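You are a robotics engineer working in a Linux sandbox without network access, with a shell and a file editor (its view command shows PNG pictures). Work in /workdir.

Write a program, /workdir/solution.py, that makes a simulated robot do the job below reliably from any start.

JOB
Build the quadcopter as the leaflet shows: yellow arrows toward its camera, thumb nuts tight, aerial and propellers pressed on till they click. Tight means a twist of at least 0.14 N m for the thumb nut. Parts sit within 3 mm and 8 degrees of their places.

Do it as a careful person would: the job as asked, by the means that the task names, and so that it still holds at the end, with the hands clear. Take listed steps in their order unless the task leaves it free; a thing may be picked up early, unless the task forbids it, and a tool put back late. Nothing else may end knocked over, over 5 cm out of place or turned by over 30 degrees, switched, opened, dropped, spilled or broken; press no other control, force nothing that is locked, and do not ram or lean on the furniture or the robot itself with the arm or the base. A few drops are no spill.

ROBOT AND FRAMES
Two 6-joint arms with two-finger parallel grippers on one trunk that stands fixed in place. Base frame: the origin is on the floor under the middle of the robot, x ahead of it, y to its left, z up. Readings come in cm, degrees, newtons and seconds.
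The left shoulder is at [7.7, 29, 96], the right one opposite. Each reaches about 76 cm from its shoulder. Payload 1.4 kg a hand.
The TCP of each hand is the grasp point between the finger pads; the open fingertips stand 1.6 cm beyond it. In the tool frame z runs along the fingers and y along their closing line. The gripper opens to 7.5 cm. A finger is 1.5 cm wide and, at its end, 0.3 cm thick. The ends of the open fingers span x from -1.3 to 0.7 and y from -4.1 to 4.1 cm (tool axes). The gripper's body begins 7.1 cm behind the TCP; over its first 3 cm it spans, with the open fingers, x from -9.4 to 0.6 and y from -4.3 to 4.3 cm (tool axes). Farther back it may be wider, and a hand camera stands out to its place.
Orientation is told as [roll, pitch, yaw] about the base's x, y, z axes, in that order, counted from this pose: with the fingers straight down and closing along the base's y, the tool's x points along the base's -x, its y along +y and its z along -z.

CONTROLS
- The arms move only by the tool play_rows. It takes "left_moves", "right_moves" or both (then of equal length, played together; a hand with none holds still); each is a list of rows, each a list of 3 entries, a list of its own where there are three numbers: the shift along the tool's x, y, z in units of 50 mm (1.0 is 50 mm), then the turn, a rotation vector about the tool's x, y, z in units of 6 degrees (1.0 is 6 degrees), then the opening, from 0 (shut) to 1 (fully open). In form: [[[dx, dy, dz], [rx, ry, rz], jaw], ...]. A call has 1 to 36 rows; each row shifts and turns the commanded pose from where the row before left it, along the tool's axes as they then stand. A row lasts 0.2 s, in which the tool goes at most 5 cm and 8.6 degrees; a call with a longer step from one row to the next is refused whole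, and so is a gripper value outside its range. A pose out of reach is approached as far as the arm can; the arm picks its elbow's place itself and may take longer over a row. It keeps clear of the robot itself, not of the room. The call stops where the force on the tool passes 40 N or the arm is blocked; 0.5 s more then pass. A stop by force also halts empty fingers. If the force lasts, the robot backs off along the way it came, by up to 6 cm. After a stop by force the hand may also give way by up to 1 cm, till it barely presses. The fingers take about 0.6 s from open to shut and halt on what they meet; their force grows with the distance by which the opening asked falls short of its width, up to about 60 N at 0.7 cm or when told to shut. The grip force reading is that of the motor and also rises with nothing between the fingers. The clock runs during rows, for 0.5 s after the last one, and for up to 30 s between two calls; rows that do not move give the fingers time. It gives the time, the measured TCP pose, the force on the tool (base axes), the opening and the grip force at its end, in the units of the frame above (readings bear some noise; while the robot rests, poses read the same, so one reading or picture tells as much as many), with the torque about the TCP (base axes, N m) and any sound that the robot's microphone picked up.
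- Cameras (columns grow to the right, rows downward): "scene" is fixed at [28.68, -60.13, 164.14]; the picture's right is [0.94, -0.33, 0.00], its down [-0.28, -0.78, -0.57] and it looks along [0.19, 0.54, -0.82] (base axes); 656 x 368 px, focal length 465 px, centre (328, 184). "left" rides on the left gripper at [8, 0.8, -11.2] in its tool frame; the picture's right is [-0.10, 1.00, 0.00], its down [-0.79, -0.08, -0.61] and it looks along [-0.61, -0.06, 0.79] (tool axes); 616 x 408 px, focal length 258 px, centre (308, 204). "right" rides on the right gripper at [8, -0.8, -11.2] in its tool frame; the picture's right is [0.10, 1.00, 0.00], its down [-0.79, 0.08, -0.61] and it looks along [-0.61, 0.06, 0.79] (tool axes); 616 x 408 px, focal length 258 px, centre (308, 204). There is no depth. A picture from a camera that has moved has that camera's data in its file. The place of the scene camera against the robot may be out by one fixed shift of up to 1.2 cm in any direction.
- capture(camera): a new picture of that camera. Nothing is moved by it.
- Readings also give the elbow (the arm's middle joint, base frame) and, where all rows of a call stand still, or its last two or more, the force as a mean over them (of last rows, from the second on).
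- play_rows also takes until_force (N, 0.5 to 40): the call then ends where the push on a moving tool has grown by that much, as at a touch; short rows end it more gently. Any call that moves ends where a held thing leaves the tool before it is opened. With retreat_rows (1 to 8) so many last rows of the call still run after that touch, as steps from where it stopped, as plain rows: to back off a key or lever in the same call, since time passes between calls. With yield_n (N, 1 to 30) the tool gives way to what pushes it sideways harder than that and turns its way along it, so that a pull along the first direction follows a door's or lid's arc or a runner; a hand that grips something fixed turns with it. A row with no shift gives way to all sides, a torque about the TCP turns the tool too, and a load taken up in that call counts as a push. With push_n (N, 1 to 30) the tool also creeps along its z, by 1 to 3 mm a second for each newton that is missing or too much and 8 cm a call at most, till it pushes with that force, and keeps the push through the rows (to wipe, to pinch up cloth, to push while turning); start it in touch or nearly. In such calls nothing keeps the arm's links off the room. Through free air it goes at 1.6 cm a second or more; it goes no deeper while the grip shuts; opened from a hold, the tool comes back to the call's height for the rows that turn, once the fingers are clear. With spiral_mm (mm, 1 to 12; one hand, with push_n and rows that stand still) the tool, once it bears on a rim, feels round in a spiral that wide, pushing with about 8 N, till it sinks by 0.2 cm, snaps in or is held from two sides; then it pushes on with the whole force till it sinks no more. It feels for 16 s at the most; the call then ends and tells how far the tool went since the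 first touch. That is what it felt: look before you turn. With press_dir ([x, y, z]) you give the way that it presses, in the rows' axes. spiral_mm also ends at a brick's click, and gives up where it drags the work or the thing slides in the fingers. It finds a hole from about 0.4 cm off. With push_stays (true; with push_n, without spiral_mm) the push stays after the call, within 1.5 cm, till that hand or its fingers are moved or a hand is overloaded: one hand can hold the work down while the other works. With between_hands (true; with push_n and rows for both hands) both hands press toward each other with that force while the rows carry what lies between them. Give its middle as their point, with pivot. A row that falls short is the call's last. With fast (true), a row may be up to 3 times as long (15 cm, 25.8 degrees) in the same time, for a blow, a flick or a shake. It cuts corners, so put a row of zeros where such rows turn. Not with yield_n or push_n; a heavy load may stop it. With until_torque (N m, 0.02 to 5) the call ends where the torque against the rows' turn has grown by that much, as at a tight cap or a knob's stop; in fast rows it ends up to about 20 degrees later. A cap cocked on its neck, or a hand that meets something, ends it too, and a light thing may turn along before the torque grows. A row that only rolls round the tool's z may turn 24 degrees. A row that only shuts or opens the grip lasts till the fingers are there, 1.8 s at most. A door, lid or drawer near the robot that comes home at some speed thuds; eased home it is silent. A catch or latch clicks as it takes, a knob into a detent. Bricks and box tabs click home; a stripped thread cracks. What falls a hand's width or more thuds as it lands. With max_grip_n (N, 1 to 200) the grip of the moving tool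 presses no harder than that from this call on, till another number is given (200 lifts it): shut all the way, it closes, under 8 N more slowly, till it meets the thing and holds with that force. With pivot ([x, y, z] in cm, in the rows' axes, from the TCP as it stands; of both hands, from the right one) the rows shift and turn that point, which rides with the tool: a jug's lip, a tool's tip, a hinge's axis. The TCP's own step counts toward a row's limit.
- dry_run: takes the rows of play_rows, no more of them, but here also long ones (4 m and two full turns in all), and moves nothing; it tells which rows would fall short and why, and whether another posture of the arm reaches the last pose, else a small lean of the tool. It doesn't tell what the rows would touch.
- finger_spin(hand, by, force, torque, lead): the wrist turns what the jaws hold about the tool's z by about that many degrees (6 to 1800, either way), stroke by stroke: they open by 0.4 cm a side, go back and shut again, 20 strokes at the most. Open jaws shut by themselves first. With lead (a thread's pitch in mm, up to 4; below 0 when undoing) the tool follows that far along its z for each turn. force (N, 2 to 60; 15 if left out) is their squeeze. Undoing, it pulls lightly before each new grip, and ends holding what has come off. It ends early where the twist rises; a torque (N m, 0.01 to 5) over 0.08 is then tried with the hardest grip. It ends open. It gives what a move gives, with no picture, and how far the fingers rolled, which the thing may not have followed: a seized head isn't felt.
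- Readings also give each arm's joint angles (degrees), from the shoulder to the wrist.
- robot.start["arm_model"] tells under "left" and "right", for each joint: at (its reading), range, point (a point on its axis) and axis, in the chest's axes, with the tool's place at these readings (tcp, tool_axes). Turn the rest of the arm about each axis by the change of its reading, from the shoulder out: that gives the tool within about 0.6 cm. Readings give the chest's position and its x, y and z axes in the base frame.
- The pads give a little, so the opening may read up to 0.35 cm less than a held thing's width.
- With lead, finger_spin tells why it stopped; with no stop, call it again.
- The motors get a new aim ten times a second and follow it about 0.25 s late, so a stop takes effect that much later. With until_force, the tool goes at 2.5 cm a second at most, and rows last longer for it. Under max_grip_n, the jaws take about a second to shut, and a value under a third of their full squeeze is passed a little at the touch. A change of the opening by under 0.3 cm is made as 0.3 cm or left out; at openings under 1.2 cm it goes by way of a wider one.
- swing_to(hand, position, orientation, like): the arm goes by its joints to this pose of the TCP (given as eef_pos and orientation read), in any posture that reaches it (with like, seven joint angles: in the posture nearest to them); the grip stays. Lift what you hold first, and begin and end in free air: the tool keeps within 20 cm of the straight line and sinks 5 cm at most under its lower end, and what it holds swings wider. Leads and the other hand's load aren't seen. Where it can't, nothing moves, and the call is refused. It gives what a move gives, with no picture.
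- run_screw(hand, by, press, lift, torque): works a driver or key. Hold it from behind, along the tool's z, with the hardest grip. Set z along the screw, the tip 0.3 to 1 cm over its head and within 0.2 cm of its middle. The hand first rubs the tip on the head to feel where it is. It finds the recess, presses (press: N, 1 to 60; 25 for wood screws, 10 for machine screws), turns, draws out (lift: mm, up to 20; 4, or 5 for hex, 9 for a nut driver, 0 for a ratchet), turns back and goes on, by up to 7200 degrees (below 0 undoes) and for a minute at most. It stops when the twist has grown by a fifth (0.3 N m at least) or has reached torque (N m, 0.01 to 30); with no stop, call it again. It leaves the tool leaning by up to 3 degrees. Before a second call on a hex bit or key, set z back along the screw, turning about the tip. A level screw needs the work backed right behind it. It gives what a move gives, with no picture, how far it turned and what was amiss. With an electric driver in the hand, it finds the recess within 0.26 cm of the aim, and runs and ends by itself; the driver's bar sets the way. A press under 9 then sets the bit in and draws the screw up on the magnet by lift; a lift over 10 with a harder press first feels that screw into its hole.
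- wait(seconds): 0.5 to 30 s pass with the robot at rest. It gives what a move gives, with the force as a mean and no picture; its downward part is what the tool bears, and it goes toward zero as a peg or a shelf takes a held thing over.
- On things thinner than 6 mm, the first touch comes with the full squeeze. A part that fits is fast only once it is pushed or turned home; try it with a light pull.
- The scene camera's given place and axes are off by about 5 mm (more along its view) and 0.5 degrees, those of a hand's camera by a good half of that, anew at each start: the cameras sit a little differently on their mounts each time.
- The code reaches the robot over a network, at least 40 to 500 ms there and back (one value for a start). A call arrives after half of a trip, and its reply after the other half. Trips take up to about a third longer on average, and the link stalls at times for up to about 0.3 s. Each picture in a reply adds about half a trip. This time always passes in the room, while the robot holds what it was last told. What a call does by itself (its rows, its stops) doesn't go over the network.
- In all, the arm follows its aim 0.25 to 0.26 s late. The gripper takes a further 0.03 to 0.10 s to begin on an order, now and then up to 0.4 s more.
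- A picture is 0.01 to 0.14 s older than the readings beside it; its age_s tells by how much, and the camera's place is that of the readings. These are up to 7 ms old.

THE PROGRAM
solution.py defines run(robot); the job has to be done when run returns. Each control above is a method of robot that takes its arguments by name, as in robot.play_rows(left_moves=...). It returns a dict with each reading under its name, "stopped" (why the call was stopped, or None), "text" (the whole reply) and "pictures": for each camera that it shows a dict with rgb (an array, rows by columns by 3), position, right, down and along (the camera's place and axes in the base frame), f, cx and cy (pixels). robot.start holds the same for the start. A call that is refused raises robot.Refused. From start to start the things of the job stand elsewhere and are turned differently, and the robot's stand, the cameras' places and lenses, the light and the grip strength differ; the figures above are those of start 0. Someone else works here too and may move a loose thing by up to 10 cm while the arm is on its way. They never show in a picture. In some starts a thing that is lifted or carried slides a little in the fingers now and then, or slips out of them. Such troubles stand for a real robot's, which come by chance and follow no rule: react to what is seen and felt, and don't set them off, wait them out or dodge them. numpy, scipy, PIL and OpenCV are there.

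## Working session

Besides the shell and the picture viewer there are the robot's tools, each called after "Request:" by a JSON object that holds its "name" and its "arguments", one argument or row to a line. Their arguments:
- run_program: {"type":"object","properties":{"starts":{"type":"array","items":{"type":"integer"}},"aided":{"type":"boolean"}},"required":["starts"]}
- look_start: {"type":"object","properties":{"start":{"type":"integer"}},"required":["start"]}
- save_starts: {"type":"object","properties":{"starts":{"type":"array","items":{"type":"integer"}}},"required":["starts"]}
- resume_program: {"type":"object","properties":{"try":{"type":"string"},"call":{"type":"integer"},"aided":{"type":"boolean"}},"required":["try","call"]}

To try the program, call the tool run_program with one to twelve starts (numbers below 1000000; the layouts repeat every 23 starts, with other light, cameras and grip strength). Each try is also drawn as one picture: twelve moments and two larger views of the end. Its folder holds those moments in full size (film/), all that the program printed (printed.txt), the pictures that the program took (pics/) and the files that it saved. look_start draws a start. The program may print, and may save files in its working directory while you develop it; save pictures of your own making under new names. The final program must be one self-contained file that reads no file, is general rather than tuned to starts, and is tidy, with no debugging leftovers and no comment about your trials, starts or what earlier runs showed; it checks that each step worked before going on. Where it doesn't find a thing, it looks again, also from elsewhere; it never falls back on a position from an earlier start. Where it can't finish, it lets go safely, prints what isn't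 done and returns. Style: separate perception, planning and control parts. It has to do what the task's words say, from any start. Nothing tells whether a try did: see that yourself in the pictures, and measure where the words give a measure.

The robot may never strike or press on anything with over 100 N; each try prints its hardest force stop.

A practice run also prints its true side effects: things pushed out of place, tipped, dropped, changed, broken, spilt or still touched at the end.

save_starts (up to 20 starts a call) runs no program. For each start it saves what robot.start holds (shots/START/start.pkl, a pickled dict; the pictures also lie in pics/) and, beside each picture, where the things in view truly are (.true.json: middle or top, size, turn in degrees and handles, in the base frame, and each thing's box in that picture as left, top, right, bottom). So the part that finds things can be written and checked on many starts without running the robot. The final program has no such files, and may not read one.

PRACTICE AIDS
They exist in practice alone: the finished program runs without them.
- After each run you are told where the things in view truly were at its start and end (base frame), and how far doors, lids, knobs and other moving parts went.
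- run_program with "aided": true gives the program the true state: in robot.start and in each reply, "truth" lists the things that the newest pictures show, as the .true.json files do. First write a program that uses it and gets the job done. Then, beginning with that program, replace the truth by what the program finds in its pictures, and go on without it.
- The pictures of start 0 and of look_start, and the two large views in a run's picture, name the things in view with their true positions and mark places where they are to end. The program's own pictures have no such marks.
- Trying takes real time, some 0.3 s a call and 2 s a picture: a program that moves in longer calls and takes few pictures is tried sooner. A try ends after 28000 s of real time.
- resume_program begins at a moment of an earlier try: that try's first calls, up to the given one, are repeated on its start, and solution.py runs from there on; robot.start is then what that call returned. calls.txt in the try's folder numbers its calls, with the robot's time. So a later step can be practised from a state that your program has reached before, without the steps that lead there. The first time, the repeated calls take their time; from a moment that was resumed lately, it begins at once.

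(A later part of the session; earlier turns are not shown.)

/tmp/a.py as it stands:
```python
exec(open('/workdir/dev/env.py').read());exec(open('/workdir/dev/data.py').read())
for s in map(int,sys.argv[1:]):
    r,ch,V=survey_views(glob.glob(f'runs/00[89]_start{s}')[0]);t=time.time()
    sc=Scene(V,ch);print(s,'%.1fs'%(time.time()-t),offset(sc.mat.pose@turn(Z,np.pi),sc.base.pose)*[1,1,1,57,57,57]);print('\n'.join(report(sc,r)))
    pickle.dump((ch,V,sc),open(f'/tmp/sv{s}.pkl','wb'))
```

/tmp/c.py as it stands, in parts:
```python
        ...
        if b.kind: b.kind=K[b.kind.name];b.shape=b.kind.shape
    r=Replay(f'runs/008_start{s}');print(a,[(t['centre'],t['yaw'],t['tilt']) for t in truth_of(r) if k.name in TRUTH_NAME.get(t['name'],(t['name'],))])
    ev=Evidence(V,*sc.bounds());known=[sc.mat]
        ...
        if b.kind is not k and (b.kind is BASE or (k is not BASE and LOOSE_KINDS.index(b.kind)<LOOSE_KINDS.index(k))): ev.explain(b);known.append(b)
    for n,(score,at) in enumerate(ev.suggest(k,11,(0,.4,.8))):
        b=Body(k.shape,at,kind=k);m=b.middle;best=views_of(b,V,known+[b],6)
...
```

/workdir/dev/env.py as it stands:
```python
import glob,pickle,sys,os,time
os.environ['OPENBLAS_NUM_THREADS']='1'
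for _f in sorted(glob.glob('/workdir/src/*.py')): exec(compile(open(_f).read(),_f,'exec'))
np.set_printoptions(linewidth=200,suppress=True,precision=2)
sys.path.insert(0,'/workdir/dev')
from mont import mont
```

Request:
{"name": "run_program", "arguments": {
  "starts": [12,13,14,15,16,17,18,19,20,21,22],
  "aided": true
}}

```text
start 12: the program ran to its end; ended at 51 s after 36 calls; force stops 0; side effects: none; picture: runs/009_start12/film.png
truly, at the start (base frame, cm): motor arm middle [48.3, 38.5, 77.0], turned -87.0 degrees; motor arm middle [72.1, 35.2, 76.6], turned -166.0 degrees; motor arm middle [48.3, 18.1, 77.0], turned -16.0 degrees; motor arm middle [55.0, 42.3, 77.7], turned -90.0 degrees; power board middle [67.0, 3.9, 75.8], turned -49.0 degrees; spacer middle [66.6, 44.8, 76.1], turned 9.0 degrees; spacer middle [44.0, 11.4, 76.1], turned -161.0 degrees; spacer middle [48.1, -2.6, 76.1], turned -27.0 degrees; spacer middle [52.7, -3.6, 76.1], turned 158.0 degrees; controller deck middle [70.3, -10.7, 76.9], turned -95.0 degrees; thumb nut middle [36.7, 10.6, 75.6], turned -143.0 degrees; thumb nut middle [44.9, -25.3, 75.6], turned 101.0 degrees; thumb nut middle [37.3, 6.4, 75.6], turned -110.0 degrees; thumb nut middle [36.9, -17.2, 75.6], turned 89.0 degrees; satellite aerial middle [71.9, 18.2, 76.2], turned 18.0 degrees; propeller middle [39.5, -29.0, 76.6], turned -90.0 degrees
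truly, at the end (base frame, cm): motor arm middle [48.3, 38.5, 77.0], turned -87.0 degrees; motor arm middle [48.3, 18.1, 77.0], turned -16.0 degrees; motor arm middle [55.0, 42.3, 77.7], turned -90.0 degrees; power board middle [67.0, 3.9, 75.8], turned -49.0 degrees; spacer middle [44.0, 11.4, 76.1], turned -161.0 degrees; spacer middle [48.1, -2.6, 76.1], turned -27.0 degrees; spacer middle [52.7, -3.6, 76.1], turned 158.0 degrees; controller deck middle [70.3, -10.7, 76.9], turned -95.0 degrees; thumb nut middle [36.7, 10.6, 75.6], turned -143.0 degrees; thumb nut middle [44.9, -25.3, 75.6], turned 101.0 degrees; thumb nut middle [37.3, 6.4, 75.6], turned -110.0 degrees; thumb nut middle [36.9, -17.2, 75.6], turned 89.0 degrees; satellite aerial middle [71.9, 18.2, 76.2], turned 18.0 degrees; propeller middle [39.5, -29.0, 76.6], turned -90.0 degrees; propeller middle [50.5, -29.0, 76.6], turned -90.0 degrees; propeller middle [49.8, -10.0, 75.8], turned 30.0 degrees
49.6

start 13: the program ran to its end; ended at 45 s after 36 calls; force stops 0; side effects: none; picture: runs/009_start13/film.png
truly, at the start (base frame, cm): motor arm middle [37.0, 33.0, 76.7], turned -97.0 degrees; motor arm middle [72.6, 9.5, 77.0], turned -86.0 degrees; motor arm middle [41.9, 16.6, 77.0], turned 96.0 degrees; motor arm middle [58.3, 26.1, 77.0], turned 128.0 degrees; power board middle [67.7, -28.6, 76.6], turned 27.0 degrees; spacer middle [47.7, 8.9, 76.1], turned -58.0 degrees; spacer middle [50.4, 11.9, 76.1], turned 23.0 degrees; spacer middle [43.5, -1.2, 76.1], turned -132.0 degrees; spacer middle [52.4, 3.8, 76.1], turned -122.0 degrees; controller deck middle [69.9, -43.8, 77.2], turned 95.0 degrees; thumb nut middle [39.5, -36.8, 75.6], turned 24.0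 degrees; thumb nut middle [39.4, -6.0, 75.6], turned 25.0 degrees; thumb nut middle [41.4, -41.6, 75.6], turned 133.0 degrees; thumb nut middle [58.3, -20.9, 75.6], turned 137.0 degrees; satellite aerial middle [68.7, -2.4, 76.2], turned 65.0 degrees; propeller middle [41.6, -20.1, 75.8], turned -77.0 degrees
truly, at the end (base frame, cm): motor arm middle [37.0, 33.0, 76.7], turned -97.0 degrees; motor arm middle [72.6, 9.5, 77.0], turned -86.0 degrees; motor arm middle [41.9, 16.6, 77.0], turned 96.0 degrees; motor arm middle [58.3, 26.1, 77.0], turned 128.0 degrees; power board middle [67.7, -28.6, 76.6], turned 27.0 degrees; spacer middle [47.7, 8.9, 76.1], turned -58.0 degrees; spacer middle [50.4, 11.9, 76.1], turned 23.0 degrees; spacer middle [43.5, -1.2, 76.1], turned -132.0 degrees; spacer middle [52.4, 3.8, 76.1], turned -122.0 degrees; controller deck middle [69.9, -43.8, 77.2], turned 95.0 degrees; thumb nut middle [39.5, -36.8, 75.6], turned 24.0 degrees; thumb nut middle [39.4, -6.0, 75.6], turned 25.0 degrees; thumb nut middle [41.4, -41.6, 75.6], turned 133.0 degrees; thumb nut middle [58.3, -20.9, 75.6], turned 137.0 degrees; satellite aerial middle [68.7, -2.4, 76.2], turned 65.0 degrees; propeller middle [41.6, -20.1, 75.8], turned -77.0 degrees
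44.4

start 14: the program ran to its end; ended at 43 s after 36 calls; force stops 0; side effects: none; picture: runs/009_start14/film.png
truly, at the start (base frame, cm): motor arm middle [48.0, 37.3, 77.7], turned -90.0 degrees; motor arm middle [65.0, 28.1, 77.0], turned 174.0 degrees; motor arm middle [41.0, 37.3, 77.7], turned -90.0 degrees; motor arm middle [55.0, 37.3, 77.7], turned -90.0 degrees; power board middle [61.2, -21.6, 76.5], turned -170.0 degrees; spacer middle [48.3, 11.5, 76.1], turned 48.0 degrees; spacer middle [47.0, 19.9, 76.1], turned 135.0 degrees; spacer middle [41.8, 27.2, 76.1], turned -117.0 degrees; spacer middle [52.2, 18.9, 76.1], turned -137.0 degrees; controller deck middle [68.7, -34.4, 77.2], turned 95.0 degrees; thumb nut middle [41.2, -17.2, 75.6], turned -34.0 degrees; thumb nut middle [44.0, 3.6, 75.6], turned 168.0 degrees; thumb nut middle [57.2, 9.8, 75.6], turned 65.0 degrees; thumb nut middle [43.5, -4.3, 75.6], turned -54.0 degrees; satellite aerial middle [63.9, 15.4, 76.2], turned 87.0 degrees; propeller middle [40.3, -29.3, 75.8], turned 110.0 degrees
truly, at the end (base frame, cm): motor arm middle [48.0, 37.3, 77.7], turned -90.0 degrees; motor arm middle [65.0, 28.1, 77.0], turned 174.0 degrees; motor arm middle [41.0, 37.3, 77.7], turned -90.0 degrees; motor arm middle [55.0, 37.3, 77.7], turned -90.0 degrees; power board middle [61.2, -21.6, 76.5], turned -170.0 degrees; spacer middle [48.3, 11.5, 76.1], turned 48.0 degrees; spacer middle [47.0, 19.9, 76.1], turned 135.0 degrees; spacer middle [41.8, 27.2, 76.1], turned -117.0 degrees; spacer middle [52.2, 18.9, 76.1], turned -137.0 degrees; controller deck middle [68.7, -34.4, 77.2], turned 95.0 degrees; thumb nut middle [41.2, -17.2, 75.6], turned -34.0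 degrees; thumb nut middle [44.0, 3.6, 75.6], turned 168.0 degrees; thumb nut middle [57.2, 9.8, 75.6], turned 65.0 degrees; thumb nut middle [43.5, -4.3, 75.6], turned -54.0 degrees; satellite aerial middle [63.9, 15.4, 76.2], turned 87.0 degrees; propeller middle [40.3, -29.3, 75.8], turned 110.0 degrees
41.9

start 15: the program ran to its end; ended at 38 s after 36 calls; force stops 0; side effects: none; picture: runs/009_start15/film.png
truly, at the start (base frame, cm): motor arm middle [46.3, 49.0, 77.7], turned -90.0 degrees; motor arm middle [67.2, 43.8, 77.0], turned -63.0 degrees; motor arm middle [41.0, 47.3, 77.7], turned -90.0 degrees; motor arm middle [57.9, 47.3, 77.7], turned -78.0 degrees; power board middle [66.3, -4.2, 75.8], turned 87.0 degrees; spacer middle [35.6, 36.2, 76.1], turned -170.0 degrees; spacer middle [49.2, 20.7, 76.1], turned 75.0 degrees; spacer middle [47.7, 27.7, 76.1], turned -81.0 degrees; spacer middle [37.2, 22.6, 76.1], turned -153.0 degrees; controller deck middle [68.0, -19.4, 77.0], turned -172.0 degrees; thumb nut middle [57.5, -11.4, 75.9], turned -30.0 degrees; thumb nut middle [35.7, 15.6, 75.6], turned 105.0 degrees; thumb nut middle [42.1, 17.6, 75.6], turned 120.0 degrees; thumb nut middle [37.2, 6.2, 75.6], turned -86.0 degrees; satellite aerial middle [66.6, 25.1, 76.2], turned 26.0 degrees; propeller middle [43.3, -17.4, 75.8], turned -84.0 degrees
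truly, at the end (base frame, cm): motor arm middle [46.3, 49.0, 77.7], turned -90.0 degrees; motor arm middle [67.2, 43.8, 77.0], turned -63.0 degrees; motor arm middle [41.0, 47.3, 77.7], turned -90.0 degrees; motor arm middle [57.9, 47.3, 77.7], turned -78.0 degrees; power board middle [66.3, -4.2, 75.8], turned 87.0 degrees; spacer middle [35.6, 36.2, 76.1], turned -170.0 degrees; spacer middle [49.2, 20.7, 76.1], turned 75.0 degrees; spacer middle [47.7, 27.7, 76.1], turned -81.0 degrees; spacer middle [37.2, 22.6, 76.1], turned -153.0 degrees; controller deck middle [68.0, -19.4, 77.0], turned -172.0 degrees; thumb nut middle [57.5, -11.4, 75.9], turned -30.0 degrees; thumb nut middle [35.7, 15.6, 75.6], turned 105.0 degrees; thumb nut middle [42.1, 17.6, 75.6], turned 120.0 degrees; thumb nut middle [37.2, 6.2, 75.6], turned -86.0 degrees; satellite aerial middle [66.6, 25.1, 76.2], turned 26.0 degrees; propeller middle [55.1, -19.8, 75.8], turned 170.0 degrees
38.0

start 16: the program ran to its end; ended at 46 s after 36 calls; force stops 0; side effects: none; picture: runs/009_start16/film.png
truly, at the start (base frame, cm): motor arm middle [48.0, 47.3, 77.7], turned -90.0 degrees; motor arm middle [64.5, 43.6, 77.0], turned -61.0 degrees; motor arm middle [41.0, 47.3, 77.7], turned -90.0 degrees; motor arm middle [55.0, 41.6, 77.0], turned -89.0 degrees; power board middle [69.2, -4.2, 75.8], turned 161.0 degrees; spacer middle [44.1, 37.8, 76.1], turned -34.0 degrees; spacer middle [43.0, 19.9, 76.1], turned -151.0 degrees; spacer middle [47.0, 27.0, 76.1], turned -5.0 degrees; spacer middle [39.6, 27.2, 76.1], turned 143.0 degrees; controller deck middle [75.5, -19.1, 76.2], turned -37.0 degrees; thumb nut middle [55.5, -8.4, 75.6], turned 142.0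 degrees; thumb nut middle [39.8, -3.8, 75.6], turned 163.0 degrees; thumb nut middle [54.2, 4.6, 75.6], turned -140.0 degrees; thumb nut middle [61.9, -25.4, 76.1], turned -143.0 degrees; satellite aerial middle [59.4, 26.1, 76.2], turned -106.0 degrees; propeller middle [39.5, -24.0, 76.6], turned -90.0 degrees
truly, at the end (base frame, cm): motor arm middle [48.0, 47.3, 77.7], turned -90.0 degrees; motor arm middle [64.5, 43.6, 77.0], turned -61.0 degrees; motor arm middle [41.0, 47.3, 77.7], turned -90.0 degrees; motor arm middle [55.0, 41.6, 77.0], turned -89.0 degrees; power board middle [69.2, -4.2, 75.8], turned 161.0 degrees; spacer middle [44.1, 37.8, 76.1], turned -34.0 degrees; spacer middle [43.0, 19.9, 76.1], turned -151.0 degrees; spacer middle [47.0, 27.0, 76.1], turned -5.0 degrees; spacer middle [39.6, 27.2, 76.1], turned 143.0 degrees; controller deck middle [75.5, -19.1, 76.2], turned -37.0 degrees; thumb nut middle [55.5, -8.4, 75.6], turned 142.0 degrees; thumb nut middle [39.8, -3.8, 75.6], turned 163.0 degrees; thumb nut middle [54.2, 4.6, 75.6], turned -140.0 degrees; thumb nut middle [61.9, -25.4, 76.1], turned -143.0 degrees; satellite aerial middle [59.4, 26.1, 76.2], turned -106.0 degrees; propeller middle [39.5, -24.0, 76.6], turned -90.0 degrees
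45.4

start 17: the program ran to its end; ended at 38 s after 36 calls; force stops 0; side effects: none; picture: runs/009_start17/film.png
truly, at the start (base frame, cm): motor arm middle [48.0, 47.3, 77.7], turned -90.0 degrees; motor arm middle [67.9, 29.5, 77.0], turned -137.0 degrees; motor arm middle [41.0, 47.3, 77.7], turned -90.0 degrees; motor arm middle [55.0, 47.3, 77.7], turned -90.0 degrees; power board middle [63.5, -2.4, 75.8], turned 146.0 degrees; spacer middle [35.6, 16.4, 76.1], turned 85.0 degrees; spacer middle [57.8, 32.3, 76.1], turned 12.0 degrees; spacer middle [50.3, 28.9, 76.1], turned 144.0 degrees; spacer middle [38.8, 8.8, 76.1], turned -170.0 degrees; controller deck middle [75.4, -22.5, 76.3], turned -48.0 degrees; thumb nut middle [38.8, 21.7, 75.6], turned -72.0 degrees; thumb nut middle [37.1, 4.8, 75.6], turned 34.0 degrees; thumb nut middle [52.8, 3.6, 75.6], turned -124.0 degrees; thumb nut middle [35.6, -8.3, 75.6], turned -44.0 degrees; satellite aerial middle [68.5, 12.8, 76.2], turned -19.0 degrees; propeller middle [42.9, -2.3, 75.8], turned -179.0 degrees
truly, at the end (base frame, cm): motor arm middle [48.0, 47.3, 77.7], turned -90.0 degrees; motor arm middle [67.9, 29.5, 77.0], turned -137.0 degrees; motor arm middle [41.0, 47.3, 77.7], turned -90.0 degrees; motor arm middle [55.0, 47.3, 77.7], turned -90.0 degrees; power board middle [63.5, -2.4, 75.8], turned 146.0 degrees; spacer middle [35.6, 16.4, 76.1], turned 85.0 degrees; spacer middle [57.8, 32.3, 76.1], turned 12.0 degrees; spacer middle [50.3, 28.9, 76.1], turned 144.0 degrees; spacer middle [38.8, 8.8, 76.1], turned -170.0 degrees; controller deck middle [75.4, -22.5, 76.3], turned -48.0 degrees; thumb nut middle [38.8, 21.7, 75.6], turned -72.0 degrees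; thumb nut middle [37.1, 4.8, 75.6], turned 34.0 degrees; thumb nut middle [52.8, 3.6, 75.6], turned -124.0 degrees; thumb nut middle [35.6, -8.3, 75.6], turned -44.0 degrees; satellite aerial middle [68.5, 12.8, 76.2], turned -19.0 degrees; propeller middle [42.9, -2.3, 75.8], turned -179.0 degrees
37.5

start 18: the program ran to its end; ended at 45 s after 36 calls; force stops 0; side effects: none; picture: runs/009_start18/film.png
truly, at the start (base frame, cm): motor arm middle [49.2, 37.9, 77.7], turned -78.0 degrees; motor arm middle [67.6, 25.9, 77.0], turned 8.0 degrees; motor arm middle [41.0, 32.3, 77.7], turned -90.0 degrees; motor arm middle [55.0, 32.3, 77.7], turned -90.0 degrees; power board middle [67.2, 6.9, 75.8], turned 61.0 degrees; spacer middle [51.3, 4.9, 76.1], turned -143.0 degrees; spacer middle [54.4, 8.0, 76.1], turned 141.0 degrees; spacer middle [55.6, 14.8, 76.1], turned 15.0 degrees; spacer middle [43.8, 0.8, 76.1], turned 115.0 degrees; controller deck middle [70.2, -32.9, 77.1], turned 25.0 degrees; thumb nut middle [49.2, -22.8, 75.6], turned -100.0 degrees; thumb nut middle [48.6, -19.3, 75.6], turned -89.0 degrees; thumb nut middle [37.3, -16.4, 75.6], turned -80.0 degrees; thumb nut middle [38.1, -36.0, 75.6], turned 60.0 degrees; satellite aerial middle [61.4, 16.8, 77.0], turned -91.0 degrees; propeller middle [43.6, -11.7, 75.8], turned -79.0 degrees
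truly, at the end (base frame, cm): motor arm middle [49.2, 37.9, 77.7], turned -78.0 degrees; motor arm middle [67.6, 25.9, 77.0], turned 8.0 degrees; motor arm middle [41.0, 32.3, 77.7], turned -90.0 degrees; motor arm middle [55.0, 32.3, 77.7], turned -90.0 degrees; power board middle [67.2, 6.9, 75.8], turned 61.0 degrees; spacer middle [51.3, 4.9, 76.1], turned -143.0 degrees; spacer middle [54.4, 8.0, 76.1], turned 141.0 degrees; spacer middle [55.6, 14.8, 76.1], turned 15.0 degrees; spacer middle [43.8, 0.8, 76.1], turned 115.0 degrees; controller deck middle [70.2, -32.9, 77.1], turned 25.0 degrees; thumb nut middle [49.2, -22.8, 75.6], turned -100.0 degrees; thumb nut middle [48.6, -19.3, 75.6], turned -89.0 degrees; thumb nut middle [37.3, -16.4, 75.6], turned -80.0 degrees; thumb nut middle [38.1, -36.0, 75.6], turned 60.0 degrees; satellite aerial middle [61.4, 16.8, 77.0], turned -91.0 degrees; propeller middle [43.6, -11.7, 75.8], turned -79.0 degrees
43.9

start 19: the program ran to its end; ended at 39 s after 36 calls; force stops 0; side effects: none; picture: runs/009_start19/film.png
truly, at the start (base frame, cm): motor arm middle [46.8, 25.4, 77.0], turned -58.0 degrees; motor arm middle [66.0, 41.2, 77.0], turned -142.0 degrees; motor arm middle [43.6, 38.9, 77.0], turned -9.0 degrees; motor arm middle [55.0, 47.3, 77.7], turned -90.0 degrees; power board middle [64.8, -3.7, 76.3], turned -137.0 degrees; spacer middle [45.5, -0.9, 76.1], turned -56.0 degrees; spacer middle [44.9, 43.7, 76.1], turned -136.0 degrees; spacer middle [37.4, 6.1, 76.1], turned 114.0 degrees; spacer middle [42.2, 13.4, 76.1], turned 2.0 degrees; controller deck middle [67.5, -16.7, 77.2], turned 25.0 degrees; thumb nut middle [36.2, 15.4, 75.6], turned 174.0 degrees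; thumb nut middle [53.5, 0.2, 75.6], turned -44.0 degrees; thumb nut middle [52.0, -26.2, 75.6], turned 156.0 degrees; thumb nut middle [35.7, -12.9, 75.6], turned -110.0 degrees; satellite aerial middle [60.2, 25.9, 76.2], turned 16.0 degrees; propeller middle [39.5, -24.0, 76.6], turned -90.0 degrees
truly, at the end (base frame, cm): motor arm middle [46.8, 25.4, 77.0], turned -58.0 degrees; motor arm middle [66.0, 41.2, 77.0], turned -142.0 degrees; motor arm middle [43.6, 38.9, 77.0], turned -9.0 degrees; motor arm middle [55.0, 47.3, 77.7], turned -90.0 degrees; power board middle [64.8, -3.7, 76.3], turned -137.0 degrees; spacer middle [45.5, -0.9, 76.1], turned -56.0 degrees; spacer middle [44.9, 43.7, 76.1], turned -136.0 degrees; spacer middle [37.4, 6.1, 76.1], turned 114.0 degrees; spacer middle [42.2, 13.4, 76.1], turned 2.0 degrees; controller deck middle [67.5, -16.7, 77.2], turned 25.0 degrees; thumb nut middle [36.2, 15.4, 75.6], turned 174.0 degrees; thumb nut middle [53.5, 0.2, 75.6], turned -44.0 degrees; satellite aerial middle [60.2, 25.9, 76.2], turned 16.0 degrees; propeller middle [46.9, -5.9, 75.8], turned -175.0 degrees; propeller middle [56.0, -24.0, 76.6], turned -90.0 degrees; quad frame plate middle [53.9, 12.0, 78.1], turned -90.0 degrees
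39.1

start 20: the program ran to its end; ended at 43 s after 36 calls; force stops 0; side effects: none; picture: runs/009_start20/film.png
truly, at the start (base frame, cm): motor arm middle [38.5, 23.2, 77.0], turned 100.0 degrees; motor arm middle [68.9, 34.2, 77.0], turned -141.0 degrees; motor arm middle [38.9, 41.3, 77.0], turned -69.0 degrees; motor arm middle [55.0, 42.3, 77.7], turned -90.0 degrees; power board middle [67.8, -2.6, 75.8], turned 148.0 degrees; spacer middle [43.1, 13.2, 76.1], turned 138.0 degrees; spacer middle [41.2, 1.8, 76.1], turned -113.0 degrees; spacer middle [46.9, 15.5, 76.1], turned -75.0 degrees; spacer middle [54.1, 13.2, 76.1], turned 52.0 degrees; controller deck middle [72.5, -25.0, 76.7], turned -142.0 degrees; thumb nut middle [55.4, -6.7, 75.6], turned 89.0 degrees; thumb nut middle [41.2, -7.9, 75.6], turned 8.0 degrees; thumb nut middle [36.8, -8.6, 75.6], turned -129.0 degrees; thumb nut middle [41.1, -2.1, 75.6], turned -122.0 degrees; satellite aerial middle [67.7, 24.6, 76.2], turned 168.0 degrees; propeller middle [39.5, -29.0, 76.6], turned -90.0 degrees
truly, at the end (base frame, cm): motor arm middle [38.5, 23.2, 77.0], turned 100.0 degrees; motor arm middle [68.9, 34.2, 77.0], turned -141.0 degrees; motor arm middle [38.9, 41.3, 77.0], turned -69.0 degrees; motor arm middle [55.0, 42.3, 77.7], turned -90.0 degrees; power board middle [67.8, -2.6, 75.8], turned 148.0 degrees; spacer middle [43.1, 13.2, 76.1], turned 138.0 degrees; spacer middle [41.2, 1.8, 76.1], turned -113.0 degrees; spacer middle [46.9, 15.5, 76.1], turned -75.0 degrees; spacer middle [54.1, 13.2, 76.1], turned 52.0 degrees; controller deck middle [72.5, -25.0, 76.7], turned -142.0 degrees; thumb nut middle [55.4, -6.7, 75.6], turned 89.0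 degrees; thumb nut middle [41.2, -7.9, 75.6], turned 8.0 degrees; thumb nut middle [36.8, -8.6, 75.6], turned -129.0 degrees; thumb nut middle [41.1, -2.1, 75.6], turned -122.0 degrees; satellite aerial middle [67.7, 24.6, 76.2], turned 168.0 degrees; propeller middle [39.5, -29.0, 76.6], turned -90.0 degrees
42.2

start 21: the program ran to its end; ended at 50 s after 36 calls; force stops 0; side effects: none; picture: runs/009_start21/film.png
truly, at the start (base frame, cm): motor arm middle [53.0, 27.3, 77.7], turned -90.0 degrees; motor arm middle [71.6, 23.4, 77.0], turned -133.0 degrees; motor arm middle [46.0, 27.3, 77.7], turned -90.0 degrees; motor arm middle [61.7, 10.3, 77.5], turned -80.0 degrees; power board middle [67.1, -32.5, 76.6], turned -178.0 degrees; spacer middle [50.0, 10.9, 75.6], turned 177.0 degrees; spacer middle [48.8, 8.3, 76.1], turned -23.0 degrees; spacer middle [47.2, -10.7, 76.1], turned -134.0 degrees; spacer middle [45.6, 3.2, 76.1], turned 138.0 degrees; controller deck middle [71.9, -21.3, 76.4], turned 78.0 degrees; thumb nut middle [41.0, -27.8, 75.6], turned -128.0 degrees; thumb nut middle [63.1, -20.3, 75.6], turned 19.0 degrees; thumb nut middle [44.6, -14.2, 75.6], turned -177.0 degrees; thumb nut middle [50.4, -46.3, 75.6], turned 44.0 degrees; satellite aerial middle [75.2, -5.7, 76.2], turned 146.0 degrees; propeller middle [58.1, -22.1, 75.8], turned 101.0 degrees
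truly, at the end (base frame, cm): motor arm middle [53.0, 27.3, 77.7], turned -90.0 degrees; motor arm middle [71.6, 23.4, 77.0], turned -133.0 degrees; motor arm middle [46.0, 27.3, 77.7], turned -90.0 degrees; motor arm middle [61.7, 10.3, 77.5], turned -80.0 degrees; power board middle [67.1, -32.5, 76.6], turned -178.0 degrees; spacer middle [50.0, 10.9, 75.6], turned 177.0 degrees; spacer middle [48.8, 8.3, 76.1], turned -23.0 degrees; spacer middle [47.2, -10.7, 76.1], turned -134.0 degrees; spacer middle [45.6, 3.2, 76.1], turned 138.0 degrees; controller deck middle [71.9, -21.3, 76.4], turned 78.0 degrees; thumb nut middle [41.0, -27.8, 75.6], turned -128.0 degrees; thumb nut middle [63.1, -20.3, 75.6], turned 19.0 degrees; thumb nut middle [44.6, -14.2, 75.6], turned -177.0 degrees; thumb nut middle [50.4, -46.3, 75.6], turned 44.0 degrees; satellite aerial middle [75.2, -5.7, 76.2], turned 146.0 degrees; propeller middle [58.1, -22.1, 75.8], turned 101.0 degrees
49.1

start 22: the program ran to its end; ended at 41 s after 36 calls; force stops 0; side effects: none; picture: runs/009_start22/film.png
truly, at the start (base frame, cm): motor arm middle [48.0, 37.3, 77.7], turned -90.0 degrees; motor arm middle [66.6, 25.6, 77.0], turned -27.0 degrees; motor arm middle [41.0, 37.3, 77.7], turned -90.0 degrees; motor arm middle [55.0, 37.3, 77.7], turned -90.0 degrees; power board middle [66.0, -9.2, 75.8], turned 55.0 degrees; spacer middle [40.0, 14.6, 76.1], turned -129.0 degrees; spacer middle [46.5, 18.9, 76.1], turned 159.0 degrees; spacer middle [34.8, 25.6, 75.1], turned 79.0 degrees; spacer middle [37.0, 33.2, 76.1], turned -122.0 degrees; controller deck middle [65.3, -28.6, 77.2], turned 25.0 degrees; thumb nut middle [45.3, 2.0, 75.6], turned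 101.0 degrees; thumb nut middle [53.5, -11.5, 75.6], turned -109.0 degrees; thumb nut middle [52.6, -7.3, 75.6], turned 85.0 degrees; thumb nut middle [43.1, -4.1, 75.6], turned 35.0 degrees; satellite aerial middle [66.9, 8.4, 76.2], turned -8.0 degrees; propeller middle [41.4, -12.7, 75.8], turned 46.0 degrees
truly, at the end (base frame, cm): motor arm middle [48.0, 37.3, 77.7], turned -90.0 degrees; motor arm middle [66.6, 25.6, 77.0], turned -27.0 degrees; motor arm middle [41.0, 37.3, 77.7], turned -90.0 degrees; motor arm middle [55.0, 37.3, 77.7], turned -90.0 degrees; power board middle [66.0, -9.2, 75.8], turned 55.0 degrees; spacer middle [40.0, 14.6, 76.1], turned -129.0 degrees; spacer middle [46.5, 18.9, 76.1], turned 159.0 degrees; spacer middle [34.8, 25.6, 75.1], turned 79.0 degrees; spacer middle [37.0, 33.2, 76.1], turned -122.0 degrees; controller deck middle [65.3, -28.6, 77.2], turned 25.0 degrees; thumb nut middle [45.3, 2.0, 75.6], turned 101.0 degrees; thumb nut middle [53.5, -11.5, 75.6], turned -109.0 degrees; thumb nut middle [52.6, -7.3, 75.6], turned 85.0 degrees; thumb nut middle [43.1, -4.1, 75.6], turned 35.0 degrees; satellite aerial middle [66.9, 8.4, 76.2], turned -8.0 degrees; propeller middle [41.4, -12.7, 75.8], turned 46.0 degrees
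40.6
```

```bash
cd /workdir && cat /tmp/a0.txt /tmp/a1.txt; (python3 /tmp/a.py 12 13 14 15 16 17 > /tmp/a2.txt 2>&1 &) ; (python3 /tmp/a.py 18 19 20 21 22 > /tmp/a3.txt 2>&1 &); sleep 130; cat /tmp/a2.txt /tmp/a3.txt
```

```text
0 18.4s [-0.98  0.02  1.69  0.07  0.05 -0.04]
powe 0.44/0.2 [0.01] | oran 0.34/0.1 0.32/0.1 [0.06] | blue 0.50/0.1 0.49/0.1 [0.08] | cont 0.37/0.1 [0.05] | gree 0.46/0.2 0.41/?   [] | thum 0.39/0.1 0.39/0.1 0.34/0.1 0.34/0.1 [] | spac 0.43/0.1 0.35/0.1 0.33/0.1 0.33/0.1 [0.05] | aeri 0.41/0.1 [0.07] | whit 0.35/0.1 0.34/0.1 [0.17]
1 18.4s [-0.97  0.05  1.69 -0.16  0.07 -0.05]
powe 0.41/0.2 [0.02] | oran 0.30/0.1 0.27/0.1 [] | blue 0.46/0.1 0.44/0.1 [] | cont MISSING  | gree 0.47/0.2 0.44/?   [0.07] | thum 0.40/0.1 0.40/0.1 0.37/0.1 0.36/0.1 [0.04] | spac 0.38/0.1 0.37/0.1 0.35/0.0 0.33/0.1 [0.09] | aeri MISSING  | whit 0.52/0.1 0.39/0.1 [0.15]
2 17.8s [-0.97  0.05  1.69 -0.1   0.08 -0.03]
powe 0.36/0.1 [0.01] | oran 0.28/0.1 0.22/0.1 [] | blue 0.43/0.1 0.41/0.1 [] | cont 0.27/0.1 [0.08] | gree 0.43/0.1 0.43/?   [] | thum 0.34/0.1 0.32/0.1 0.31/0.1 0.31/0.1 [] | spac 0.33/0.1 0.33/0.1 0.32/0.1 0.30/0.1 [0.1] | aeri 0.33/0.2 [0.06] | whit 0.16/?   MISSING [0.14]
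3 17.1s [-0.95  0.04  1.67 -0.18  0.19  0.01]
powe 0.39/0.2 [0.01] | oran 0.30/0.2 0.21/0.0 [0.07] | blue 0.44/0.1 0.40/0.2 [0.01] | cont 0.40/2.5 [0.08] | gree 0.52/?   0.52/?   [0.11] | thum 0.42/0.1 0.42/0.1 0.41/0.1 0.38/0.1 [0.02] | spac 0.39/0.1 0.37/0.1 0.36/0.1 0.34/0.1 [0.07] | aeri 0.35/0.1 [0.05] | whit 0.35/0.1 0.27/?   [0.16]
4 17.2s [-0.97  0.03  1.67 -0.04  0.04 -0.07]
powe 0.43/0.2 [0.04] | oran 0.27/0.1 0.26/0.1 [0.05] | blue 0.45/0.1 0.43/0.1 [] | cont 0.30/0.1 [0.07] | gree 0.46/?   0.34/?   [] | thum 0.40/0.1 0.37/0.1 0.36/0.1 0.30/0.1 [] | spac 0.36/0.1 0.35/0.1 0.33/0.1 0.32/0.1 [0.07] | aeri 0.34/0.1 [0.07] | whit 0.53/?   0.21/?   [0.15]
5 18.2s [-0.98  0.05  1.68  0.09  0.04  0.06]
powe 0.43/0.1 [0.01] | oran 0.33/0.1 0.27/0.1 [0.05] | blue 0.44/0.1 0.44/0.1 [] | cont 0.27/0.1 [0.05] | gree 0.54/0.2 0.41/?   [] | thum 0.37/0.1 0.36/0.1 0.34/0.1 0.29/0.1 [] | spac 0.37/0.1 0.37/0.0 0.35/0.0 0.35/0.1 [0.08] | aeri 0.17/0.2 [0.08] | whit 0.46/0.1 MISSING [0.11]
6 18.5s [-0.97  0.01  1.68 -0.07  0.14  0.02]
powe 0.39/0.1 [0.01] | oran 0.30/0.2 0.25/0.2 [0.01] | blue 0.49/0.1 0.47/0.2 [] | cont 0.25/0.1 [0.06] | gree 0.46/?   0.46/?   [] | thum 0.38/0.1 0.37/0.1 0.36/0.1 0.35/0.1 [] | spac 0.43/0.1 0.38/0.0 0.37/0.0 0.37/0.1 [0.08] | aeri 0.39/0.1 [0.09] | whit 0.28/1.0 0.19/?   [0.15]
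7 16.9s [-0.96  0.03  1.67  0.03  0.15  0.01]
powe 0.42/0.1 [0.02] | oran 0.33/0.1 0.27/0.2 [0.07] | blue 0.48/0.2 0.44/0.1 [] | cont 0.24/0.1 [0.06] | gree 0.49/?   0.48/0.1 [] | thum 0.45/0.1 0.36/0.1 0.36/0.1 0.35/0.1 [] | spac 0.35/0.1 0.34/0.1 0.33/0.1 0.33/0.1 [0.09] | aeri MISSING  | whit 0.42/0.2 0.38/?   [0.23]
8 18.0s [-0.97  0.04  1.69  0.05 -0.03 -0.05]
powe 0.40/0.2 [0.02] | oran 0.28/0.1 0.25/0.1 [0.01] | blue 0.43/0.1 0.39/0.1 [0.02] | cont 0.31/0.1 [0.06] | gree 0.43/?   0.42/?   [0.11] | thum 0.35/0.1 0.35/0.1 0.34/0.1 0.32/0.1 [0.01] | spac 0.34/0.1 0.33/0.1 0.33/0.1 0.31/0.1 [0.07] | aeri 0.40/0.1 [0.04] | whit 0.53/0.1 MISSING [0.13]
9 17.2s [-0.98  0.06  1.69 -0.03  0.05 -0.  ]
powe 0.44/0.2 [0.01] | oran 0.31/0.0 0.26/0.1 [0.01] | blue 0.47/0.1 0.44/0.1 [] | cont 0.38/0.1 [0.04] | gree 0.56/?   0.53/?   [] | thum 0.40/0.1 0.35/0.1 0.34/0.1 0.31/0.1 [] | spac 0.36/0.1 0.34/0.1 0.32/0.1 0.29/0.1 [0.07] | aeri MISSING  | whit 0.50/?   MISSING [0.13]
10 18.1s [-0.95  0.02  1.67 -0.12  0.06  0.02]
powe 0.37/0.1 [0.01] | oran 0.33/0.2 0.28/0.1 [0.06] | blue 0.42/0.1 0.39/0.1 [0.09] | cont MISSING  | gree 0.44/?   0.42/?   [] | thum 0.38/0.1 0.37/0.1 0.35/0.1 0.32/0.1 [0.06] | spac 0.36/0.0 0.35/0.1 0.34/0.1 0.32/0.1 [0.06] | aeri MISSING  | whit 0.34/0.1 0.31/?   [0.15]
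11 18.7s [-0.97  0.04  1.71 -0.1   0.01 -0.03]
powe 0.33/0.2 [0.01] | oran 0.20/0.2 0.19/0.1 [] | blue 0.41/0.1 0.38/0.2 [0.06] | cont 0.36/0.1 [0.07] | gree 0.46/?   0.41/?   [] | thum 0.28/0.1 0.28/0.1 0.28/0.1 0.26/0.1 [] | spac 0.31/0.1 0.29/0.1 0.28/0.1 0.24/0.1 [0.08] | aeri MISSING  | whit 0.53/?   0.52/0.1 []
12 17.3s [-0.96  0.05  1.68 -0.    0.05  0.09]
powe 0.46/0.1 [0.01] | oran 0.28/0.1 0.20/0.8 [0.07] | blue 0.48/0.1 0.40/0.1 [0.06] | cont 0.32/0.1 [0.06] | gree 0.50/0.1 0.45/?   [] | thum 0.36/0.1 0.36/0.1 0.35/0.1 0.31/0.1 [] | spac 0.38/0.1 0.36/0.1 0.36/0.1 0.34/0.1 [0.09] | aeri 0.40/0.1 [0.08] | whit 0.57/0.1 0.15/?   [0.15]
13 16.9s [-0.94  0.02  1.66  0.06  0.26 -0.05]
powe 0.29/0.1 [0.02] | oran 0.22/1.0 0.20/0.8 [0.02] | blue 0.48/0.2 0.43/0.2 [0.07] | cont MISSING  | gree 0.47/0.1 0.38/0.2 [0.14] | thum 0.42/0.1 0.41/0.1 0.34/0.1 0.31/0.1 [0.08] | spac 0.42/0.1 0.39/0.1 0.38/0.1 0.38/0.1 [0.08] | aeri MISSING  | whit 0.46/0.1 0.37/0.1 [0.19]
14 18.3s [-0.97 -5.    1.67  0.08  0.12 -0.07]
powe 0.25/0.1 [0.02] | oran 0.25/0.2 0.20/0.2 [] | blue 0.40/0.2 0.40/0.2 [] | cont MISSING  | gree 0.46/?   0.44/?   [] | thum 0.32/0.1 0.27/0.1 0.24/0.1 0.24/0.1 [0.11] | spac 0.28/0.1 0.27/0.1 0.26/0.1 0.20/0.1 [0.07] | aeri MISSING  | whit 0.34/0.2 MISSING [0.08]
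15 17.9s [-0.98  0.02  1.67 -0.09 -0.15  0.02]
powe 0.40/0.2 [0.04] | oran 0.26/0.1 0.21/0.1 [0.05] | blue 0.42/0.1 0.40/0.1 [] | cont 0.31/0.1 [0.08] | gree 0.42/0.2 0.34/?   [] | thum 0.31/0.1 0.28/0.1 0.25/0.1 0.23/0.1 [] | spac 0.33/0.1 0.32/0.1 0.32/0.1 0.26/0.1 [0.14] | aeri 0.44/0.1 [0.07] | whit 0.28/?   0.21/?   [0.16]
16 16.3s [-0.96  0.07  1.67 -0.12  0.19 -0.04]
powe 0.36/0.2 [0.03] | oran 0.26/0.1 0.24/0.1 [0.05] | blue 0.48/0.2 0.46/0.1 [0.07] | cont 0.30/0.1 [0.08] | gree 0.47/0.1 0.42/?   [] | thum 0.42/0.1 0.41/0.1 0.37/0.1 0.36/0.1 [] | spac 0.40/0.1 0.39/0.1 0.38/0.1 0.36/0.1 [0.11] | aeri 0.30/0.1 [0.09] | whit 0.48/?   0.45/0.1 [0.03]
17 16.0s [-0.96  0.05  1.67  0.05  0.14  0.02]
powe 0.41/0.1 [0.01] | oran 0.35/0.1 0.31/0.1 [] | blue 0.48/0.2 0.46/0.1 [] | cont 0.31/0.1 [0.08] | gree 0.56/?   0.55/?   [] | thum 0.39/0.1 0.37/0.1 0.37/0.1 0.35/0.1 [] | spac 0.44/0.1 0.38/0.0 0.37/0.1 0.36/0.1 [0.08] | aeri 0.35/0.2 [0.08] | whit 0.42/?   0.37/0.2 [0.14]
18 17.1s [-0.97  0.02  1.66 -0.05  0.2   0.02]
powe 0.42/0.1 [0.01] | oran 0.34/0.2 0.33/0.1 [0.06] | blue 0.51/0.2 0.48/0.2 [] | cont MISSING  | gree 0.46/?   0.41/?   [] | thum 0.40/0.1 0.37/0.1 0.35/0.1 0.35/0.1 [0.07] | spac 0.40/0.0 0.38/0.0 0.37/0.1 0.37/0.0 [0.1] | aeri MISSING  | whit 0.38/?   0.28/?   [0.27]
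19 16.9s [-0.97 -4.31  1.66 -0.    0.12 -0.01]
powe 0.39/0.8 [0.01] | oran 0.32/0.6 0.29/0.7 [0.07] | blue 0.41/0.6 0.38/0.6 [0.08] | cont MISSING  | gree 0.55/?   0.31/0.8 [] | thum 0.36/0.8 0.30/0.7 0.23/0.7 0.20/0.7 [0.1] | spac 0.31/0.6 0.28/0.7 0.26/0.7 0.25/0.7 [0.06] | aeri MISSING  | whit 0.45/0.8 MISSING [0.13]
20 17.2s [-0.97  0.06  1.67  0.04  0.12  0.01]
powe 0.46/0.1 [0.01] | oran 0.33/0.1 0.30/0.1 [0.02] | blue 0.50/0.1 0.49/0.1 [0.11] | cont 0.26/0.1 [0.06] | gree 0.48/?   0.47/0.1 [] | thum 0.39/0.1 0.38/0.1 0.38/0.1 0.34/0.1 [] | spac 0.38/0.1 0.36/0.1 0.36/0.1 0.35/0.1 [0.08] | aeri 0.27/0.1 [0.06] | whit 0.45/0.1 0.44/0.1 [0.1]
21 17.6s [-0.96  0.05  1.68 -0.09  0.05 -0.01]
powe MISSING  | oran 0.29/2.0 0.26/?   [] | blue 0.45/?   0.41/?   [] | cont 0.35/?   [0.06] | gree 0.53/?   0.50/?   [0.11] | thum 0.38/?   0.36/?   0.34/?   0.28/?   [0.11] | spac 0.43/?   0.36/?   0.33/?   0.32/?   [0.14] | aeri MISSING  | whit 0.34/?   0.28/?   [0.13]
22 17.2s [-0.98  0.05  1.7  -0.19  0.04 -0.05]
powe 0.39/0.1 [0.02] | oran 0.26/0.1 0.25/0.1 [] | blue 0.40/0.1 0.38/0.1 [] | cont 0.29/0.1 [0.05] | gree 0.50/?   0.49/?   [] | thum 0.35/0.1 0.33/0.1 0.31/0.1 0.30/0.1 [] | spac 0.33/0.1 0.33/0.1 0.31/0.1 MISSING [0.24] | aeri 0.31/0.1 [0.06] | whit 0.34/0.1 0.29/?   [0.2]
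```

```bash
cd /workdir && sed -i "s/ev.suggest(k,11,(0,.4,.8))/ev.suggest(k,11,sc.mat,(0,.4,.8))/; s#Replay(f'runs/008_start{s}')#Replay(glob.glob(f'runs/00[89]_start{s}')[0])#" /tmp/c.py && python3 /tmp/c.py 1:contr 10:contr 13:contr 18:contr 9:aer 11:aer 7:aer
```

```text
1:contr [([74.7, -37.7, 76.4], 48.0, 10)]
   0.23 [ 75.24 -38.5   77.28] -148.0 0.98 [ 75.95 -37.96  76.14] 0.06
   0.23 [ 76.26 -38.38  76.47] -166.0 1.0 [ 76.39 -38.24  76.12] 0.06
   0.23 [ 75.07 -37.62  76.69] -107.0 1.0 [ 74.93 -37.85  76.19] 0.08
   0.22 [ 76.26 -39.28  76.62] 164.0 1.0 [ 76.36 -39.35  75.71] 0.08
   0.18 [ 69.03 -35.09  76.07] -39.0 -0.92 [ 70.32 -35.12  75.18] 0.06
   0.16 [ 70.12 -36.13  76.1 ] 0.0 -0.94 [ 70.87 -36.51  75.46] 0.09
10:contr [([68.7, -24.5, 77.2], 51.0, 0)]
   0.24 [ 71.37 -24.76  77.15] -167.0 0.98 [ 71.12 -24.61  76.85] 0.06
   0.24 [ 71.34 -24.94  77.15] -170.0 0.98 [ 71.12 -24.69  76.89] 0.06
   0.24 [ 71.38 -25.17  77.22] 178.0 0.99 [ 71.28 -24.89  76.84] 0.05
   0.23 [ 71.08 -24.29  77.3 ] -143.0 0.98 [ 70.91 -24.34  77.05] 0.07
   0.15 [ 65.28 -24.07  76.11] 7.0 -0.92 [ 65.15 -23.81  76.26] 0.05
   0.15 [45.32 57.02 76.8 ] -34.0 1.0 [45.67 57.   76.23] 0.01
13:contr [([69.9, -43.8, 77.2], 95.0, 11)]
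   0.22 [ 71.54 -42.28  77.14] -135.0 0.98 [ 71.6  -42.15  76.65] 0.06
   0.22 [ 72.54 -43.38  76.88] 174.0 0.99 [ 72.34 -42.97  76.33] 0.07
   0.22 [ 72.62 -43.06  76.88] 180.0 0.99 [ 72.36 -42.82  76.37] 0.07
   0.21 [ 72.48 -42.72  76.87] -159.0 0.99 [ 72.36 -42.82  76.37] 0.08
   0.19 [73.46 11.76 76.92] -168.0 1.0 [73.91 11.64 76.67] 0.02
   0.19 [73.36 11.84 77.03] -165.0 0.99 [73.86 11.84 76.57] 0.03
18:contr [([70.2, -32.9, 77.1], 25.0, 11)]
   0.23 [ 71.66 -33.43  77.23] -175.0 0.99 [ 71.82 -33.36  76.62] 0.1
   0.23 [ 71.29 -34.34  77.24] 147.0 0.99 [ 71.42 -34.3   76.79] 0.07
   0.23 [ 72.21 -33.58  76.99] 177.0 0.99 [ 71.93 -33.44  76.63] 0.09
   0.22 [ 71.78 -32.12  76.9 ] -121.0 1.0 [ 71.67 -32.09  76.71] 0.06
   0.17 [ 65.29 -32.38  76.12] 61.0 -0.95 [ 65.67 -32.42  76.19] 0.07
   0.17 [ 65.27 -32.36  76.11] 60.0 -0.94 [ 65.51 -32.35  76.21] 0.06
9:aer [([63.1, 33.8, 76.2], -50.0, 74)]
   0.42 [71.71 31.18 76.92] -25.0 0.53 [71.9  31.6  76.65] 0.03
   0.42 [72.31 33.92 77.18] -17.0 0.59 [72.46 33.74 76.54] 0.04
   0.42 [71.3  30.34 77.2 ] -12.0 0.58 [71.7  30.46 77.32] 0.03
   0.42 [71.7  32.57 77.45] -20.0 0.52 [71.97 32.63 76.74] 0.03
   0.39 [47.3  49.29 76.37] 103.0 0.29 [47.2  49.08 75.71] 0.03
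   0.39 [47.44 49.27 76.3 ] 59.0 0.28 [47.39 49.07 75.57] 0.03
11:aer [([68.5, 10.4, 76.2], -132.0, 74)]
   0.45 [71.8   9.26 76.47] -46.0 0.26 [71.71  9.24 76.56] 0.06
   0.45 [71.8   9.41 76.48] -9.0 0.28 [71.58  9.46 76.46] 0.06
   0.45 [72.05  9.29 76.29] -11.0 0.29 [71.81  9.43 76.46] 0.06
   0.45 [72.05  9.43 76.31] -16.0 0.25 [71.62  9.5  76.49] 0.06
   0.44 [71.82  8.87 76.36] -35.0 0.25 [71.39  8.94 76.83] 0.07
   0.44 [72.12  8.27 76.22] -54.0 0.31 [72.03  8.33 76.23] 0.05
7:aer [([65.7, 7.9, 76.2], 121.0, 74)]
   0.45 [71.46 35.3  77.03] -23.0 0.59 [71.51 34.93 77.11] 0.06
   0.45 [71.44 34.88 77.09] 18.0 0.55 [71.62 34.82 76.98] 0.05
   0.44 [72.08 34.01 76.7 ] -6.0 0.48 [72.09 33.58 76.76] 0.04
   0.44 [71.89 34.13 76.95] 32.0 0.52 [71.67 34.07 77.16] 0.04
   0.44 [35.65 52.6  76.78] -94.0 0.02 [35.63 52.52 76.81] 0.01
   0.44 [72.39 33.14 76.7 ] 40.0 0.45 [72.41 33.01 76.59] 0.03
```

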